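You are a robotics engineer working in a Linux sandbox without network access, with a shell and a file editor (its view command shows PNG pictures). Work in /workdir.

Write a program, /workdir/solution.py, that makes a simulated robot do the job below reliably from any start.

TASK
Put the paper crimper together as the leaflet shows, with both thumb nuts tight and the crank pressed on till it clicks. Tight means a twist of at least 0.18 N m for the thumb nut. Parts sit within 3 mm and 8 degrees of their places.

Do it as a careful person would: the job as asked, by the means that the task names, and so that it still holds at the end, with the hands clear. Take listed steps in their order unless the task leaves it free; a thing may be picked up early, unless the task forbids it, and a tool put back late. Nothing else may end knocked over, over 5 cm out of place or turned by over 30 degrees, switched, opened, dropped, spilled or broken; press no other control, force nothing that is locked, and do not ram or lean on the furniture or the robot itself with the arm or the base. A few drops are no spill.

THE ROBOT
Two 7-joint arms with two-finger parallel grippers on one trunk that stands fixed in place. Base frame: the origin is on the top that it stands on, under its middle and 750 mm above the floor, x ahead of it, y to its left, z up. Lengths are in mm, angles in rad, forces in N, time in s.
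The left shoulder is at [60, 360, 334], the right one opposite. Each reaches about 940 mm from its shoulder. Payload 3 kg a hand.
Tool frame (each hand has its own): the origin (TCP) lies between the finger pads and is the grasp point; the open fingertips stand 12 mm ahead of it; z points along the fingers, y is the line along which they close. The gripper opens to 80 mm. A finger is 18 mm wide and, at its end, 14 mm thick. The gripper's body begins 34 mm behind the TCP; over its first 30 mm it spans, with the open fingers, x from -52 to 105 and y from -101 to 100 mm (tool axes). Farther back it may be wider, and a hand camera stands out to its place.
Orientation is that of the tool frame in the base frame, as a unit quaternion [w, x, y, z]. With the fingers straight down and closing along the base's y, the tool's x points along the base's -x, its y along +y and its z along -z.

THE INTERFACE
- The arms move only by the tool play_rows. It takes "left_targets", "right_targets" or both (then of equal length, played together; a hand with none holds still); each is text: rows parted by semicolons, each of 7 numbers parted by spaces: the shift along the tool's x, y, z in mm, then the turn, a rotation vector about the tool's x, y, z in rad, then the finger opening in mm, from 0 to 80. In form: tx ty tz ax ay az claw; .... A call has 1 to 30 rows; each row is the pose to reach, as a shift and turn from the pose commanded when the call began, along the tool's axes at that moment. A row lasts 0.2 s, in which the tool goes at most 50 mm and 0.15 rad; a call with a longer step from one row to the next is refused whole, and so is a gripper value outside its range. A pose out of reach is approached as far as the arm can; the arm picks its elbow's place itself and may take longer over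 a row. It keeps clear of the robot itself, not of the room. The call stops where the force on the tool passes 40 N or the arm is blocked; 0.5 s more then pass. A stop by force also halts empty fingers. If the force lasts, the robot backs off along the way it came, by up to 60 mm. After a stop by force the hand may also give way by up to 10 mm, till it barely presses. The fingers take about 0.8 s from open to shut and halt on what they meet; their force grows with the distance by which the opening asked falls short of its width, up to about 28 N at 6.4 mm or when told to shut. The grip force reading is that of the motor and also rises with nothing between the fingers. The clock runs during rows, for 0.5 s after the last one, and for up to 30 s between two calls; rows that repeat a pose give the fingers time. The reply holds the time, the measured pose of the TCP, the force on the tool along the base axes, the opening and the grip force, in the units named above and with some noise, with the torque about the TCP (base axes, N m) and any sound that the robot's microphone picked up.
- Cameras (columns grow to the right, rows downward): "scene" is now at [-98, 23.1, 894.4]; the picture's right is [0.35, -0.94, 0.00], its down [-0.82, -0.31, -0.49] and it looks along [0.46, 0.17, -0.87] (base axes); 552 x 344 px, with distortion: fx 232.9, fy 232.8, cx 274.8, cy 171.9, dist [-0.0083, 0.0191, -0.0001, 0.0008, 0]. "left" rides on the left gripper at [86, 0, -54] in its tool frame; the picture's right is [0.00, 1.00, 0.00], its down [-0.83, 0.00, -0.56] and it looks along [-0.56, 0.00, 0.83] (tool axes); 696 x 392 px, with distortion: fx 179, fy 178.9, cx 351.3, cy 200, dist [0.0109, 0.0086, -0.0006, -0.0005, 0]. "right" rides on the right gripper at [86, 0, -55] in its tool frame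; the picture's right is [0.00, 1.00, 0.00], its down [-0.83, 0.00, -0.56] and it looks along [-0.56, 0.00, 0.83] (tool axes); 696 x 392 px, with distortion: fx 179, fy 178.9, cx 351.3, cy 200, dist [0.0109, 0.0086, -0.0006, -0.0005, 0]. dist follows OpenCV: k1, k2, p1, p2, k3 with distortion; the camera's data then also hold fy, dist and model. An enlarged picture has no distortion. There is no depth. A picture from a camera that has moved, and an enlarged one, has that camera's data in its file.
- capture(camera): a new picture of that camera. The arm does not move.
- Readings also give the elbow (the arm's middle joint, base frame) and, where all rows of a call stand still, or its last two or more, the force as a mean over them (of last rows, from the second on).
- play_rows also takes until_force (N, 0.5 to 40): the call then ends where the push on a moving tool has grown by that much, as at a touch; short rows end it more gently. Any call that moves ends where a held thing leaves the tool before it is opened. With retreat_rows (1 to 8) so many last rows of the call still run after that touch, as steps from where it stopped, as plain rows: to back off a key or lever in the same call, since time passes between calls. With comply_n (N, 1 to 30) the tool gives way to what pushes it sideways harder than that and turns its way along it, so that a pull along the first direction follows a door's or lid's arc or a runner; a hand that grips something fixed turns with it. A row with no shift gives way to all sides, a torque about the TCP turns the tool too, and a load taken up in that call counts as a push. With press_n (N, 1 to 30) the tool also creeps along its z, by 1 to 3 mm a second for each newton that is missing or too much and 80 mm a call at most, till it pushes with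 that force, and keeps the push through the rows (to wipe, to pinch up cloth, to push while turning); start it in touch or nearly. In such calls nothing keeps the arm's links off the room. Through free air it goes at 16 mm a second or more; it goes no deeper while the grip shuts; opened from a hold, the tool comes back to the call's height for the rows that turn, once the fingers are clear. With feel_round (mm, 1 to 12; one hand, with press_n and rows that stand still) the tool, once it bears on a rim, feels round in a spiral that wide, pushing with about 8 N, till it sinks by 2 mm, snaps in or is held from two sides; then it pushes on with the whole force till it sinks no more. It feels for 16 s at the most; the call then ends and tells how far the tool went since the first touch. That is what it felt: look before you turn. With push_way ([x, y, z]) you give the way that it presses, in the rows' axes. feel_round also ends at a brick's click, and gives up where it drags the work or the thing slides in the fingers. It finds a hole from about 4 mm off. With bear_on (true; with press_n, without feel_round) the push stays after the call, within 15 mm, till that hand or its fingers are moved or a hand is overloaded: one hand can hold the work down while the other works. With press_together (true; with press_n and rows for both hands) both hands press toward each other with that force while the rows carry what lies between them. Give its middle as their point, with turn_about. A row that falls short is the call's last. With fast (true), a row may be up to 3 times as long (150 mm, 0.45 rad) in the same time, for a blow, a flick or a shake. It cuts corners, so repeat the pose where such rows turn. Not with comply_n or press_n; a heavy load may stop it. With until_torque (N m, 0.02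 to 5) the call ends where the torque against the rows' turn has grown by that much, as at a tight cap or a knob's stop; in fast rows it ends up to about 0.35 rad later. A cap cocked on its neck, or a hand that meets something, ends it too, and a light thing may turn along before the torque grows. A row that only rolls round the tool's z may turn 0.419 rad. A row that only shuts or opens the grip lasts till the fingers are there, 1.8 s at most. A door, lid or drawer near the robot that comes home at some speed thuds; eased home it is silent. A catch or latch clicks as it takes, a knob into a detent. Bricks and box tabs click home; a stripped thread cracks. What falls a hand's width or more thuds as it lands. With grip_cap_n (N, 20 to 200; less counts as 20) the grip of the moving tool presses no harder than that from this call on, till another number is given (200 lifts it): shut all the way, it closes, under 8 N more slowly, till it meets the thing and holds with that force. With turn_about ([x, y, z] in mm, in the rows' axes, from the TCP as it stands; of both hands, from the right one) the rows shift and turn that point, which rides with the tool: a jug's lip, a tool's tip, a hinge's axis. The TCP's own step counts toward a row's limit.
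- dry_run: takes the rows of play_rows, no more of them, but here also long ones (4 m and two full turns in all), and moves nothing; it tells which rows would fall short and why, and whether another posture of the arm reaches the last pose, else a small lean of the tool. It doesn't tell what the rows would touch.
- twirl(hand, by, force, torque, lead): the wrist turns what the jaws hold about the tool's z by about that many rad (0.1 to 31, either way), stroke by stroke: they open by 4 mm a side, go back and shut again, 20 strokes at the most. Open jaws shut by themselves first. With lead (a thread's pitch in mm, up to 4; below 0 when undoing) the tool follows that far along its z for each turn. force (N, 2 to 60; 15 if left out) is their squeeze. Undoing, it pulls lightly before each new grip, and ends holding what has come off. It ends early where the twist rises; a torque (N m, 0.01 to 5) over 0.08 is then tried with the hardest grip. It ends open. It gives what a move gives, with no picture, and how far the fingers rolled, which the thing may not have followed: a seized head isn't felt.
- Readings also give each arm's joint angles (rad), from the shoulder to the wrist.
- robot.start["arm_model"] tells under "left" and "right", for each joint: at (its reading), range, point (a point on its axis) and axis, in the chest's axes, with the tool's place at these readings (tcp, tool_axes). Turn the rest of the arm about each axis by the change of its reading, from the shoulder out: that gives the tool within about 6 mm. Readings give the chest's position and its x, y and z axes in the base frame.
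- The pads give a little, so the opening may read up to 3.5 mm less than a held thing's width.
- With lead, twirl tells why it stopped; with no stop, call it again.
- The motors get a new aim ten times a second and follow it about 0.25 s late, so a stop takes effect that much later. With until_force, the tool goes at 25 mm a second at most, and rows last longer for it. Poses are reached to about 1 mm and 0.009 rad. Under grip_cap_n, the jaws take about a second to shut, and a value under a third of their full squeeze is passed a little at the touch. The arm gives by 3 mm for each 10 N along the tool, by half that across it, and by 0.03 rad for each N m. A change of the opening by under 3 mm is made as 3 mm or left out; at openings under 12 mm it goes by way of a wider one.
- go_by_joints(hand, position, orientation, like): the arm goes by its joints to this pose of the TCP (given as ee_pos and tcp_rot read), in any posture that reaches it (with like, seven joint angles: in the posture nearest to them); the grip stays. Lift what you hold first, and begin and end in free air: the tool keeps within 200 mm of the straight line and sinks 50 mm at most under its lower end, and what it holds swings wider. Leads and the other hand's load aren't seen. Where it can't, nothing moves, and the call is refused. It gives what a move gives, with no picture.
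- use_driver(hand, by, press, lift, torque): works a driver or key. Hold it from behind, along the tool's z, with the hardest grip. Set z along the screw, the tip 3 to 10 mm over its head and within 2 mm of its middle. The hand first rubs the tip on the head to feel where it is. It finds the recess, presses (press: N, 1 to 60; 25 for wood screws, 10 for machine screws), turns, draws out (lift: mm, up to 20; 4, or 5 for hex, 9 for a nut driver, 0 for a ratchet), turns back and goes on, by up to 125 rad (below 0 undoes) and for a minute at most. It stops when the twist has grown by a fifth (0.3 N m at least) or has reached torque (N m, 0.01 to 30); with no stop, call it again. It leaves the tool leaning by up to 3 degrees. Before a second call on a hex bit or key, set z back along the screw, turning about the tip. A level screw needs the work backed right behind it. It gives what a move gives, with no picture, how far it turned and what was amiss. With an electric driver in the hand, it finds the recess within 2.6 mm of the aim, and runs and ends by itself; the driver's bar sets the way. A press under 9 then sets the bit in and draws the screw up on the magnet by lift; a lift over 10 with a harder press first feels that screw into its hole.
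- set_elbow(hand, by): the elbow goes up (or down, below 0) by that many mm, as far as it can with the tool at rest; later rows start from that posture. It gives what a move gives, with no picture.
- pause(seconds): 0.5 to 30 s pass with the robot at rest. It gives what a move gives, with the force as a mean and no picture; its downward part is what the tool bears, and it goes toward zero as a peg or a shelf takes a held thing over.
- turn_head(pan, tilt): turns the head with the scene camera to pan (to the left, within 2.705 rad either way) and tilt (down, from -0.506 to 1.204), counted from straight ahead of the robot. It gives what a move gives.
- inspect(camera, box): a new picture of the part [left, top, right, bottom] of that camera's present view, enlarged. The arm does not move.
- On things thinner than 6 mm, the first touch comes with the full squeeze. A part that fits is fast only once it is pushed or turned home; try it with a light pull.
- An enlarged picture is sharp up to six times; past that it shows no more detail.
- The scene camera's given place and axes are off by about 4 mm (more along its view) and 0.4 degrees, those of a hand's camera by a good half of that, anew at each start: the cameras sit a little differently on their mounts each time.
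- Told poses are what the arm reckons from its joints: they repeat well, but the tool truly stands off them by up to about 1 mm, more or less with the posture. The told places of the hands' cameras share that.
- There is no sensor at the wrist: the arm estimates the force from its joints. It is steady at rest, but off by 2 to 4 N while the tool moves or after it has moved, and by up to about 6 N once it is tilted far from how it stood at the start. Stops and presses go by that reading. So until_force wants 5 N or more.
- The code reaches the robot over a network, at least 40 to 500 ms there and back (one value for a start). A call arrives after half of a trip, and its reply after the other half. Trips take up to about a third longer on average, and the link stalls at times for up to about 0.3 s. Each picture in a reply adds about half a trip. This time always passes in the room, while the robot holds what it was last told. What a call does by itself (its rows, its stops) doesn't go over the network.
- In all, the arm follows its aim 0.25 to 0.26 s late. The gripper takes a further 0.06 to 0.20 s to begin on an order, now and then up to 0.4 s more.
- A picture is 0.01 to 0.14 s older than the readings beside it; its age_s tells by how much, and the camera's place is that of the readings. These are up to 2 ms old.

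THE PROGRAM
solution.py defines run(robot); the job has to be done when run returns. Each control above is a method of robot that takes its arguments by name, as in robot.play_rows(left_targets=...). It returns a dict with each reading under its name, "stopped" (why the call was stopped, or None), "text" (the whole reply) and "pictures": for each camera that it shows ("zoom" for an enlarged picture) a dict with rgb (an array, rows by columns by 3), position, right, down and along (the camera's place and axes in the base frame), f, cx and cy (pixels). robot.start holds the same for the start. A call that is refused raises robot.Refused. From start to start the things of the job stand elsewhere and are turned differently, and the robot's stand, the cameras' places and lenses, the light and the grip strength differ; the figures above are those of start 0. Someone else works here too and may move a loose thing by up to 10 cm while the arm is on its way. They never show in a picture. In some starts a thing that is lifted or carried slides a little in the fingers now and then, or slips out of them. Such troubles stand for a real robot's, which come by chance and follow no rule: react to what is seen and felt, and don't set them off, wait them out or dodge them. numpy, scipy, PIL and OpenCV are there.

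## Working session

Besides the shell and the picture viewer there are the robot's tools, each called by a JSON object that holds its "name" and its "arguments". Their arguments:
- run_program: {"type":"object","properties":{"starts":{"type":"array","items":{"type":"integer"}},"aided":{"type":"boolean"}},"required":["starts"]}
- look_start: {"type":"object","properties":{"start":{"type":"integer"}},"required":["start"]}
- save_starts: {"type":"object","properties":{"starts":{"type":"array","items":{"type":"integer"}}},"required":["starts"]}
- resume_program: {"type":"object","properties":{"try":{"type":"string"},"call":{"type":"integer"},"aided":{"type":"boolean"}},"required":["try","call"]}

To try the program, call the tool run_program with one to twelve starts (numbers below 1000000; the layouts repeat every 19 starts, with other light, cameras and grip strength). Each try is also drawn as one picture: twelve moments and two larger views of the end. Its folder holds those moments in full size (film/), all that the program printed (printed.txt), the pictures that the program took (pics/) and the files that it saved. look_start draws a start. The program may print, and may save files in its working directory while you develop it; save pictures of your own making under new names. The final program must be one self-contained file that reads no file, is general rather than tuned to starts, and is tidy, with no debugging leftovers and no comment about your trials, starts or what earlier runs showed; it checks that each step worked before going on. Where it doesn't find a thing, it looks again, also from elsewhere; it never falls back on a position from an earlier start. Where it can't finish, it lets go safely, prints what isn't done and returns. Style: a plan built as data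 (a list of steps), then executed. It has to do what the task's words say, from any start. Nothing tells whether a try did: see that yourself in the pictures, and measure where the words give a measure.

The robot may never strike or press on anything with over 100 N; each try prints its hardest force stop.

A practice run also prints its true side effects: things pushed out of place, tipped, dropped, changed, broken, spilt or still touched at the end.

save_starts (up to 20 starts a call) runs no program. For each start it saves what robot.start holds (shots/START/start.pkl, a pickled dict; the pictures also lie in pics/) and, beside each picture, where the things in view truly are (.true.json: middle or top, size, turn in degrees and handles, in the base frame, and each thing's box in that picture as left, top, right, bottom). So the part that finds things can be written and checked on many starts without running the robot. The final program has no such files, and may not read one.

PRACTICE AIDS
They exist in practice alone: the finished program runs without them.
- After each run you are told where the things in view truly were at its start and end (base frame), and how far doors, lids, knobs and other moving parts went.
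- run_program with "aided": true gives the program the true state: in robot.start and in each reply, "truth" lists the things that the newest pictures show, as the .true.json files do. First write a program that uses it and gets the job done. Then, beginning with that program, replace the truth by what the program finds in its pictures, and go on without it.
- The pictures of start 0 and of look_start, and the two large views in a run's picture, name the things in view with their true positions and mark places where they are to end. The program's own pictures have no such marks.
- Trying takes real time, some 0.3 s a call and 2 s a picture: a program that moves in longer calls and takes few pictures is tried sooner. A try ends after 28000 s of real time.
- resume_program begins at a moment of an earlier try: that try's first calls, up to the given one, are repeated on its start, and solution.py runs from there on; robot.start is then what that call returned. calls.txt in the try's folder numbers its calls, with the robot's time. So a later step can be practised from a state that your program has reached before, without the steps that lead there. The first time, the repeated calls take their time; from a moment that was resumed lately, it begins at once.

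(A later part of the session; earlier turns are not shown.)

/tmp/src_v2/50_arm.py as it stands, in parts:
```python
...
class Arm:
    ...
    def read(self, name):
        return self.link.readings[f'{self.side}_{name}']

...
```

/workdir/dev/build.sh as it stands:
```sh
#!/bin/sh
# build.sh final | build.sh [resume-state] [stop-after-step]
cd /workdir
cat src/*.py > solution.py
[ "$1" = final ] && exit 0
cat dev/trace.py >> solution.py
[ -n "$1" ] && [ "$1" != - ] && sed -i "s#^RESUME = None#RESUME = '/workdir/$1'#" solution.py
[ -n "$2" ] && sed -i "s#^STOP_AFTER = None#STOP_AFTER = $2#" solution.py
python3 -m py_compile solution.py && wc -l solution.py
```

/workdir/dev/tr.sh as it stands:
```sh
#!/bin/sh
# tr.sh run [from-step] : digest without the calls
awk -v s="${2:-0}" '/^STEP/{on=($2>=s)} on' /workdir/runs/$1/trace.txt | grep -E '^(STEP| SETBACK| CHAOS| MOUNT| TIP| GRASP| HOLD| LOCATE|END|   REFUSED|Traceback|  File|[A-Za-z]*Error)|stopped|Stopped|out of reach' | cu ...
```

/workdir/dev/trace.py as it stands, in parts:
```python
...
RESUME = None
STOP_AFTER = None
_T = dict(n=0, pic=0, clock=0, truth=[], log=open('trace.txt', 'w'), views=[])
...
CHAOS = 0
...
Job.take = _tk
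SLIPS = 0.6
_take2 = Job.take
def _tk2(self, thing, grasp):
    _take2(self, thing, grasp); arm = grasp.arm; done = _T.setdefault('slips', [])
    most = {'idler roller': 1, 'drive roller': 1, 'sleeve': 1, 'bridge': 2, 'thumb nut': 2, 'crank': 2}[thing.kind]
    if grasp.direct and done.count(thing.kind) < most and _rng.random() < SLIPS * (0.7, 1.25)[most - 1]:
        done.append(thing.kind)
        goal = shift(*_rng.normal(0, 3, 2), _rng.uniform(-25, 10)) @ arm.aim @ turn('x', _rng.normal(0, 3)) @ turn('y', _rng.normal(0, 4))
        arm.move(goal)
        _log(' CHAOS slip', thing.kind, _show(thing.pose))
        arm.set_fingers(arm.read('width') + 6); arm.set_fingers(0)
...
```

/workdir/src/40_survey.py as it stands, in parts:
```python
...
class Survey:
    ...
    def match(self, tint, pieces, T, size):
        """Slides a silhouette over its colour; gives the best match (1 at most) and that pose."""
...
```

```bash
cd /workdir && sh dev/tr.sh 046_start58 12 210 | head -30; echo; sh dev/tr.sh 046_start61 12 210 | head -40
```

```text
STEP 12 crank on the drive shaft call 676 t 1301.3
 GRASP crank ('left', 'grip', [16], 'w', 16, 'cant', 0, 'cost 3.6', 'direct', True, '[ 262.19 -259.42   19.22]', '[ 0.03  0.15 -0.99]') 2.9s
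 LOCATE o071_crank True [ 311.5 -239.2   15.2] lean 84.4 yaw -112.7 moved [ 0.97  2.58 -1.58] sup 0.67 mid [ 282.9 -245.8   13.3] TRUE [282.0, -247.0, 13.0] yaw -112.0 tilt 83  0.5s
 GRASP crank ('left', 'grip', [40], 'w', 26, 'cant', 0, 'cost 6.0', 'direct', False, '[ 300.2  -234.72   24.37]', '[-0.09  0.03 -1.  ]') 2.1s
 GRASP crank ('left', 'grip', [38], 'w', 26, 'cant', 0, 'cost 5.5', 'direct', False, '[201.54 -42.23  20.86]', '[ 0.    0.27 -0.96]') 2.5s
 GRASP crank ('left', 'grip', [38], 'w', 26, 'cant', 0, 'cost 6.2', 'direct', False, '[ 174.79 -137.39   25.15]', '[-0.19  0.19 -0.96]') 1.6s
 GRASP crank ('left', 'grip', [64], 'w', 51, 'cant', 0, 'cost 3.7', 'direct', True, '[ 168.94 -154.74   25.94]', '[-0.06 -0.29 -0.96]') 3.8s
 GRASP crank ('left', 'grip', [22], 'w', 16, 'cant', 0, 'cost 2.2', 'direct', True, '[ 180.02 -130.6    22.69]', '[-0.51 -0.42 -0.75]') 1.4s
 LOCATE o072_crank True [ 154.22 -180.65    9.59] lean 91.8 yaw 109.6 moved [-0.55  0.88 -5.08] sup 0.73 mid [ 171.1 -156.5    8.6] TRUE [170.0, -157.0, 9.0] yaw 110.0 tilt 90  0.1s
 GRASP crank ('left', 'grip', [26], 'w', 16, 'cant', 0, 'cost 2.0', 'direct', True, '[ 182.75 -133.04   17.43]', '[-0.49 -0.19 -0.85]') 1.3s
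 CHAOS slip crank [ 152.6  -182.9   102.21] lean 101.9 yaw 107.5
 SETBACK the crank is no longer in the hand
 GRASP crank ('left', 'grip', [67], 'w', 51, 'cant', 0, 'cost 6.8', 'direct', False, '[ 102.67 -150.73   18.1 ]', '[-0.13 -0.11 -0.99]') 0.5s
 LOCATE o074_crank True [ 115.98 -126.19    7.94] lean 89.7 yaw -64.1 moved [ 2.15  0.95 -2.83] sup 0.79 mid [ 101.9 -152.     7.7] TRUE [101.0, -152.0, 9.0] yaw -64.0 tilt 90  0.5s
 GRASP crank ('left', 'grip', [67], 'w', 51, 'cant', 0, 'cost 6.3', 'direct', False, '[ 105.62 -149.78   17.32]', '[-0.25 -0.1  -0.96]') 0.8s
 SETBACK the fingers did not close on the crank
 LOCATE o078_base True [310.99  45.13  -0.11] lean 0.0 yaw -86.0 moved [-0.18  0.62 -0.11] sup 0.64 mid [311.   45.1  37.7] TRUE [310.0, 44.0, 38.0] yaw -86.0 tilt 0  0.2s
 LOCATE o079_crank False [312.5   23.88  65.19] lean 0.0 yaw -73.1 moved [0. 0. 0.] sup 0.07 mid [317.5   7.5  89.1] TRUE [45.0, -210.0, 9.0] yaw -78.0 tilt 90 onbase [21.3  0.  65.3] lean 0.0 yaw 12.9 13.5s
 SETBACK no crank is to be seen
 LOCATE o083_base True [311.22  44.84  -0.1 ] lean 0.0 yaw -86.0 moved [ 0.07  0.35 -0.1 ] sup 0.66 mid [311.2  44.8  37.7] TRUE [310.0, 44.0, 38.0] yaw -86.0 tilt 0  0.2s
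 LOCATE o084_crank False [312.7   23.59  65.2 ] lean 0.0 yaw -73.1 moved [0. 0. 0.] sup 0.07 mid [317.7   7.2  89.2] TRUE [45.0, -210.0, 9.0] yaw -78.0 tilt 90 onbase [21.3  0.  65.3] lean 0.0 yaw 12.9 14.7s
 SETBACK no crank is to be seen
 LOCATE o088_base True [311.43  45.05  -0.02] lean 0.0 yaw -86.1 moved [ 0.27  0.55 -0.02] sup 0.66 mid [311.4  45.   37.8] TRUE [310.0, 44.0, 38.0] yaw -86.0 tilt 0  0.2s
 LOCATE o089_crank False [312.9   23.8   65.28] lean 0.0 yaw -73.2 moved [0. 0. 0.] sup 0.08 mid [317.8   7.4  89.2] TRUE [45.0, -210.0, 9.0] yaw -78.0 tilt 90 onbase [21.3 -0.  65.3] lean 0.0 yaw 12.9 13.7s
 SETBACK no crank is to be seen
 LOCATE o093_base True [311.14  45.08  -0.07] lean 0.0 yaw -86.0 moved [-0.04  0.57 -0.07] sup 0.65 mid [311.1  45.1  37.7] TRUE [310.0, 44.0, 38.0] yaw -86.0 tilt 0  0.2s
 LOCATE o094_crank False [312.64  23.83  65.23] lean 0.0 yaw -73.1 moved [0. 0. 0.] sup 0.07 mid [317.6   7.5  89.2] TRUE [45.0, -210.0, 9.0] yaw -78.0 tilt 90 onbase [21.3  0.  65.3] lean 0.0 yaw 12.9 13.7s
 SETBACK no crank is to be seen
 LOCATE o098_base True [311.27  44.76  -0.08] lean 0.0 yaw -86.0 moved [ 0.11  0.26 -0.08] sup 0.65 mid [311.3  44.8  37.7] TRUE [310.0, 44.0, 38.0] yaw -86.0 tilt 0  0.2s
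 LOCATE o099_crank False [312.77  23.52  65.22] lean 0.0 yaw -73.1 moved [0. 0. 0.] sup 0.07 mid [317.7   7.2  89.2] TRUE [45.0, -210.0, 9.0] yaw -78.0 tilt 90 onbase [21.3  0.  65.3] lean 0.0 yaw 12.9 13.6s

STEP 12 crank on the drive shaft call 640 t 936.0
 GRASP crank ('left', 'grip', [42], 'w', 26, 'cant', 0, 'cost 6.3', 'direct', False, '[ 382.82 -228.39   26.52]', '[ 0.18  0.19 -0.96]') 0.2s
 LOCATE o065_crank True [ 377.45 -219.27   12.83] lean 89.4 yaw 46.5 moved [ 2.51 -1.45 -4.75] sup 0.57 mid [ 406.4 -223.5   10.1] TRUE [406.0, -224.0, 12.0] yaw 46.0 tilt 90  0.4s
 GRASP crank ('left', 'grip', [42], 'w', 26, 'cant', 0, 'cost 6.9', 'direct', False, '[ 385.2  -229.85   22.6 ]', '[ 0.18  0.18 -0.97]') 0.2s
 GRASP crank ('left', 'grip', [22], 'w', 16, 'cant', 0, 'cost 2.2', 'direct', True, '[169.56 -53.9   20.97]', '[-0.39 -0.59 -0.7 ]') 1.3s
 GRASP crank ('right', 'grip', [66], 'w', 51, 'cant', 0, 'cost 3.5', 'direct', True, '[171.03 -79.43  24.2 ]', '[-0.17 -0.41 -0.9 ]') 3.6s
 LOCATE o066_crank True [ 166.17 -111.39    9.86] lean 91.5 yaw 136.8 moved [ 0.29 -0.59 -3.05] sup 0.69 mid [170.1 -82.3   8.8] TRUE [171.0, -81.0, 9.0] yaw 137.0 tilt 90  0.1s
 GRASP crank ('right', 'grip', [26], 'w', 16, 'cant', 0, 'cost 1.9', 'direct', True, '[169.64 -55.97  17.76]', '[-0.34 -0.4  -0.85]') 0.4s
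 CHAOS slip crank [ 168.19 -108.08  104.1 ] lean 88.1 yaw 138.0
 SETBACK the crank is no longer in the hand
 GRASP crank ('left', 'grip', [18], 'w', 16, 'cant', 0, 'cost 5.1', 'direct', True, '[ 153.02 -117.87   15.55]', '[ 0.06 -0.01 -1.  ]') 1.9s
 LOCATE o068_crank True [ 168.12 -166.28    8.72] lean 91.0 yaw 60.3 moved [-0.45  0.41 -1.23] sup 0.72 mid [ 155.8 -139.6    8.1] TRUE [156.0, -139.0, 9.0] yaw 61.0 tilt 90  0.4s
 GRASP crank ('left', 'grip', [18], 'w', 16, 'cant', 0, 'cost 4.5', 'direct', True, '[ 153.38 -117.24   15.02]', '[ 0.01 -0.02 -1.  ]') 2.4s
 CHAOS slip crank [ 165.78 -165.07  112.22] lean 86.1 yaw 60.5
 SETBACK the crank is no longer in the hand
 GRASP crank ('left', 'grip', [7], 'w', 16, 'cant', 0, 'cost 3.9', 'direct', True, '[  97.79 -211.38   42.34]', '[-0.32 -0.36 -0.88]') 0.2s
 LOCATE o072_crank True [  81.83 -229.58    3.31] lean 27.7 yaw -140.4 moved [7.37 6.53 3.93] sup 0.58 mid [  61.1 -245.7   16.6] TRUE [62.0, -245.0, 17.0] yaw -140.0 tilt 28  2.4s
 GRASP crank None 0.0s
 SETBACK no grasp reaches the crank
 GRASP crank ('left', 'grip', [7], 'w', 16, 'cant', 0, 'cost 4.0', 'direct', True, '[  97.78 -211.78   42.37]', '[-0.32 -0.35 -0.88]') 0.2s
 LOCATE o076_crank True [  81.85 -229.94    3.72] lean 28.3 yaw -140.8 moved [7.39 6.35 4.46] sup 0.59 mid [  61.  -246.1   16.7] TRUE [62.0, -245.0, 17.0] yaw -141.0 tilt 28  5.6s
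 GRASP crank None 0.0s
 SETBACK no grasp reaches the crank
 GRASP crank ('left', 'grip', [7], 'w', 16, 'cant', 0, 'cost 4.0', 'direct', True, '[  98.3  -211.32   42.38]', '[-0.31 -0.35 -0.88]') 0.2s
 LOCATE o080_crank False [  75.06 -235.89   -0.73] lean 3.4 yaw 43.1 moved [0. 0. 0.] sup 0.13 mid [  86.1 -223.9   23.8] TRUE [62.0, -245.0, 17.0] yaw -142.0 tilt 29  9.6s
 SETBACK the crank is not where it was seen
 GRASP crank ('left', 'grip', [7], 'w', 16, 'cant', 0, 'cost 3.7', 'direct', True, '[  98.01 -211.68   42.37]', '[-0.32 -0.35 -0.88]') 0.2s
 LOCATE o084_crank False [  74.72 -236.28   -0.7 ] lean 3.2 yaw 43.3 moved [0. 0. 0.] sup 0.14 mid [  85.8 -224.3   23.8] TRUE [62.0, -245.0, 17.0] yaw -142.0 tilt 29  8.8s
 SETBACK the crank is not where it was seen
 GRASP crank ('left', 'grip', [7], 'w', 16, 'cant', 0, 'cost 4.0', 'direct', True, '[  98.19 -211.76   42.46]', '[-0.31 -0.35 -0.88]') 0.2s
 LOCATE o088_crank True [  81.58 -230.39    3.32] lean 28.0 yaw -142.0 moved [6.57 5.88 4.04] sup 0.57 mid [  60.6 -246.3   16.4] TRUE [62.0, -245.0, 17.0] yaw -142.0 tilt 29  4.8s
 GRASP crank None 0.0s
 SETBACK no grasp reaches the crank
 GRASP crank ('left', 'grip', [7], 'w', 16, 'cant', 0, 'cost 4.0', 'direct', True, '[  98.13 -211.76   42.35]', '[-0.32 -0.35 -0.88]') 0.2s
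 LOCATE o092_crank True [  81.7  -230.12    2.85] lean 27.7 yaw -142.4 moved [6.96 6.17 3.56] sup 0.57 mid [  60.9 -246.2   16.1] TRUE [62.0, -245.0, 17.0] yaw -142.0 tilt 29  2.1s
 GRASP crank None 0.0s
 SETBACK no grasp reaches the crank
END 977 1487.7
```

```bash
cd /workdir && python3 - <<'E'
import glob,re,collections
stat=collections.defaultdict(lambda:[0,0,[]])
for tr in sorted(glob.glob('runs/0[34][0-9]_start*/trace.txt')):
    if int(tr[5:8])<36 or tr[5:8]=='045': continue
    L=open(tr).read().split('\n'); last=None
    for i,l in enumerate(L):
        m=re.match(r" GRASP (.*?) \('(\w+)', 'grip', \[(\d+)\], 'w', ([\d.]+), 'cant', (\S+),",l)
        if m: last=(m[1],int(m[3]),m[4])
        if l.startswith(' STILL True') and last:
            nxt=[x for x in L[i+1:i+9] if x.startswith((' SETBACK',' CHAOS'))]
            bad=bool(nxt) and nxt[0].startswith(' SETBACK') and ('did not close' in nxt[0] or 'met something' in nxt[0])
            stat[last][0]+=1; stat[last][1]+=bad
            if bad: stat[last][2].append(tr[5:-10]+':'+nxt[0][21:30])
for k in sorted(stat): print(k,stat[k])
E
grep -n "did not close" -B8 runs/046_start58/trace.txt | cut -c1-220 | tail -12
```

```text
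('bridge', 0, '28') [83, 1, ['037_start7:met somet']]
('bridge', 1, '28') [5, 0, []]
('bridge', 3, '28') [13, 0, []]
('bridge', 4, '28') [1, 0, []]
('bridge', 6, '28') [1, 0, []]
('bridge', 7, '28') [1, 0, []]
('bridge', 9, '28') [2, 0, []]
('bridge', 12, '28') [1, 0, []]
('crank', 8, '16') [5, 0, []]
('crank', 9, '18') [7, 3, ['040_start5:met somet', '044_start100:met somet', '044_start100:met somet']]
('crank', 10, '16') [1, 0, []]
('crank', 12, '16') [19, 0, []]
('crank', 13, '18') [3, 0, []]
('crank', 14, '16') [2, 0, []]
('crank', 16, '16') [2, 0, []]
('crank', 17, '18') [1, 0, []]
('crank', 18, '16') [2, 0, []]
('crank', 22, '16') [7, 1, ['037_start5:met somet']]
('crank', 24, '16') [2, 0, []]
('crank', 25, '18') [8, 7, ['044_start103:met somet', '044_start103:met somet', '044_start103:met somet', '044_start103:met somet', '044_start103:met somet', '044_start103:met somet', '044_start103:met somet']]
('crank', 26, '16') [17, 0, []]
('crank', 27, '18') [1, 0, []]
('crank', 30, '16') [5, 0, []]
('crank', 31, '18') [2, 0, []]
('crank', 38, '26') [1, 0, []]
('crank', 39, '26') [1, 0, []]
('crank', 40, '26') [2, 0, []]
('crank', 42, '26') [3, 0, []]
('crank', 49, '29.5') [1, 0, []]
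('crank', 57, '51') [3, 0, []]
('crank', 60, '51') [1, 0, []]
('crank', 64, '51') [8, 0, []]
('crank', 66, '51') [12, 0, []]
('crank', 67, '51') [3, 1, ['046_start58:did not c']]
('drive roller', 0, '46') [74, 0, []]
('drive roller', 3, '46') [4, 0, []]
('drive roller', 6, '46') [16, 0, []]
('drive roller', 15, '46') [3, 0, []]
('drive roller', 22, '48') [1, 0, []]
('drive roller', 27, '36') [3, 0, []]
('idler roller', 0, '46') [46, 1, ['041_start18:did not c']]
('idler roller', 3, '46') [7, 1, ['037_start12:did not c']]
('idler roller', 6, '46') [19, 0, []]
('idler roller', 9, '46') [1, 0, []]
('idler roller', 12, '46') [12, 0, []]
('idler roller', 18, '48') [5, 0, []]
('sleeve', 0, '18') [124, 0, []]
('sleeve', 1, '18') [8, 0, []]
('sleeve', 3, '18') [6, 0, []]
('sleeve', 4, '18') [22, 0, []]
('sleeve', 5, '18') [2, 0, []]
('sleeve', 6, '18') [4, 0, []]
('sleeve', 7, '18') [4, 0, []]
('sleeve', 10, '39') [2, 0, []]
('sleeve', 11, '39') [4, 0, []]
('thumb nut', 0, '27') [131, 2, ['036_start53:did not c', '038_start14:did not c']]
('thumb nut', 1, '27') [10, 0, []]
('thumb nut', 2, '27') [19, 0, []]
('thumb nut', 3, '27') [7, 1, ['038_start19:did not c']]
('thumb nut', 4, '27') [8, 1, ['044_start100:did not c']]
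('thumb nut', 10, '27') [2, 0, []]
('thumb nut', 11, '27') [1, 0, []]
('thumb nut', 18, '27') [1, 0, []]
858- GRASP crank ('left', 'grip', [67], 'w', 51, 'cant', 0, 'cost 6.3', 'direct', False, '[ 105.62 -149.78   17.32]', '[-0.25 -0.1  -0.96]') 0.8s
859-   742 t1447 play left_ta=2 rows ..0 0 0 0 0 0 58 -> l [134.1, -153.0, 103.0] F [0.9, -1.2, 2.8] Tz 0.01 w 58.0 
860-   743 t1448 go_b like=[0.33, 0.52, 0.98, 2.4, -0.36, 0.45, -1.12] positio=[129.16, -140.73, 108.67] -> l [129.3, -140.3, 108.9] F [-0.2, -2.9, 1.8] Tz -0.19 w 58.0 
861- STILL True  crank [ 0.01 -0.22  0.01] across 0.2 sup 0.82
862-   745 dry_run 
863-   746 t1450 play left_ta=1 rows ..-0 -0 40 -0 -0 0 58 -> l [118.9, -144.2, 70.3] F [-1.0, -2.8, 0.1] Tz -0.07 w 58.0 
864-   747 t1454 play left_ta=13 rows ..-0 0 55 -0 -0 0 58 until_f=10 -> l [106.0, -149.8, 17.1] F [-0.2, -2.6, 0.2] Tz -0.18 w 58.0 
865-   748 t1456 play left_ta=2 rows ..0 0 0 0 0 0 0 -> l [106.1, -149.8, 17.2] F [-0.1, -2.7, 0.2] Tz -0.2 w 0.0 
866: SETBACK the fingers did not close on the crank
```

```bash
cd /workdir && sed -i 's/^STOP_AFTER = None/STOP_AFTER = 4/; s/^SLIPS = 0.6/SLIPS = 1.3/' dev/trace.py && sed -i "s/most = {'idler roller': 1, 'drive roller': 1,/most = {'idler roller': 2, 'drive roller': 2,/" dev/trace.py && sh dev/build.sh && tail -3 solution.py
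```

```text
2285 solution.py
    except SystemExit: pass
    except Exception: _log(traceback.format_exc()); print(traceback.format_exc()[-700:])
    _log('END', _T['n'], _T['clock']); print('end at', _T['clock'])
```

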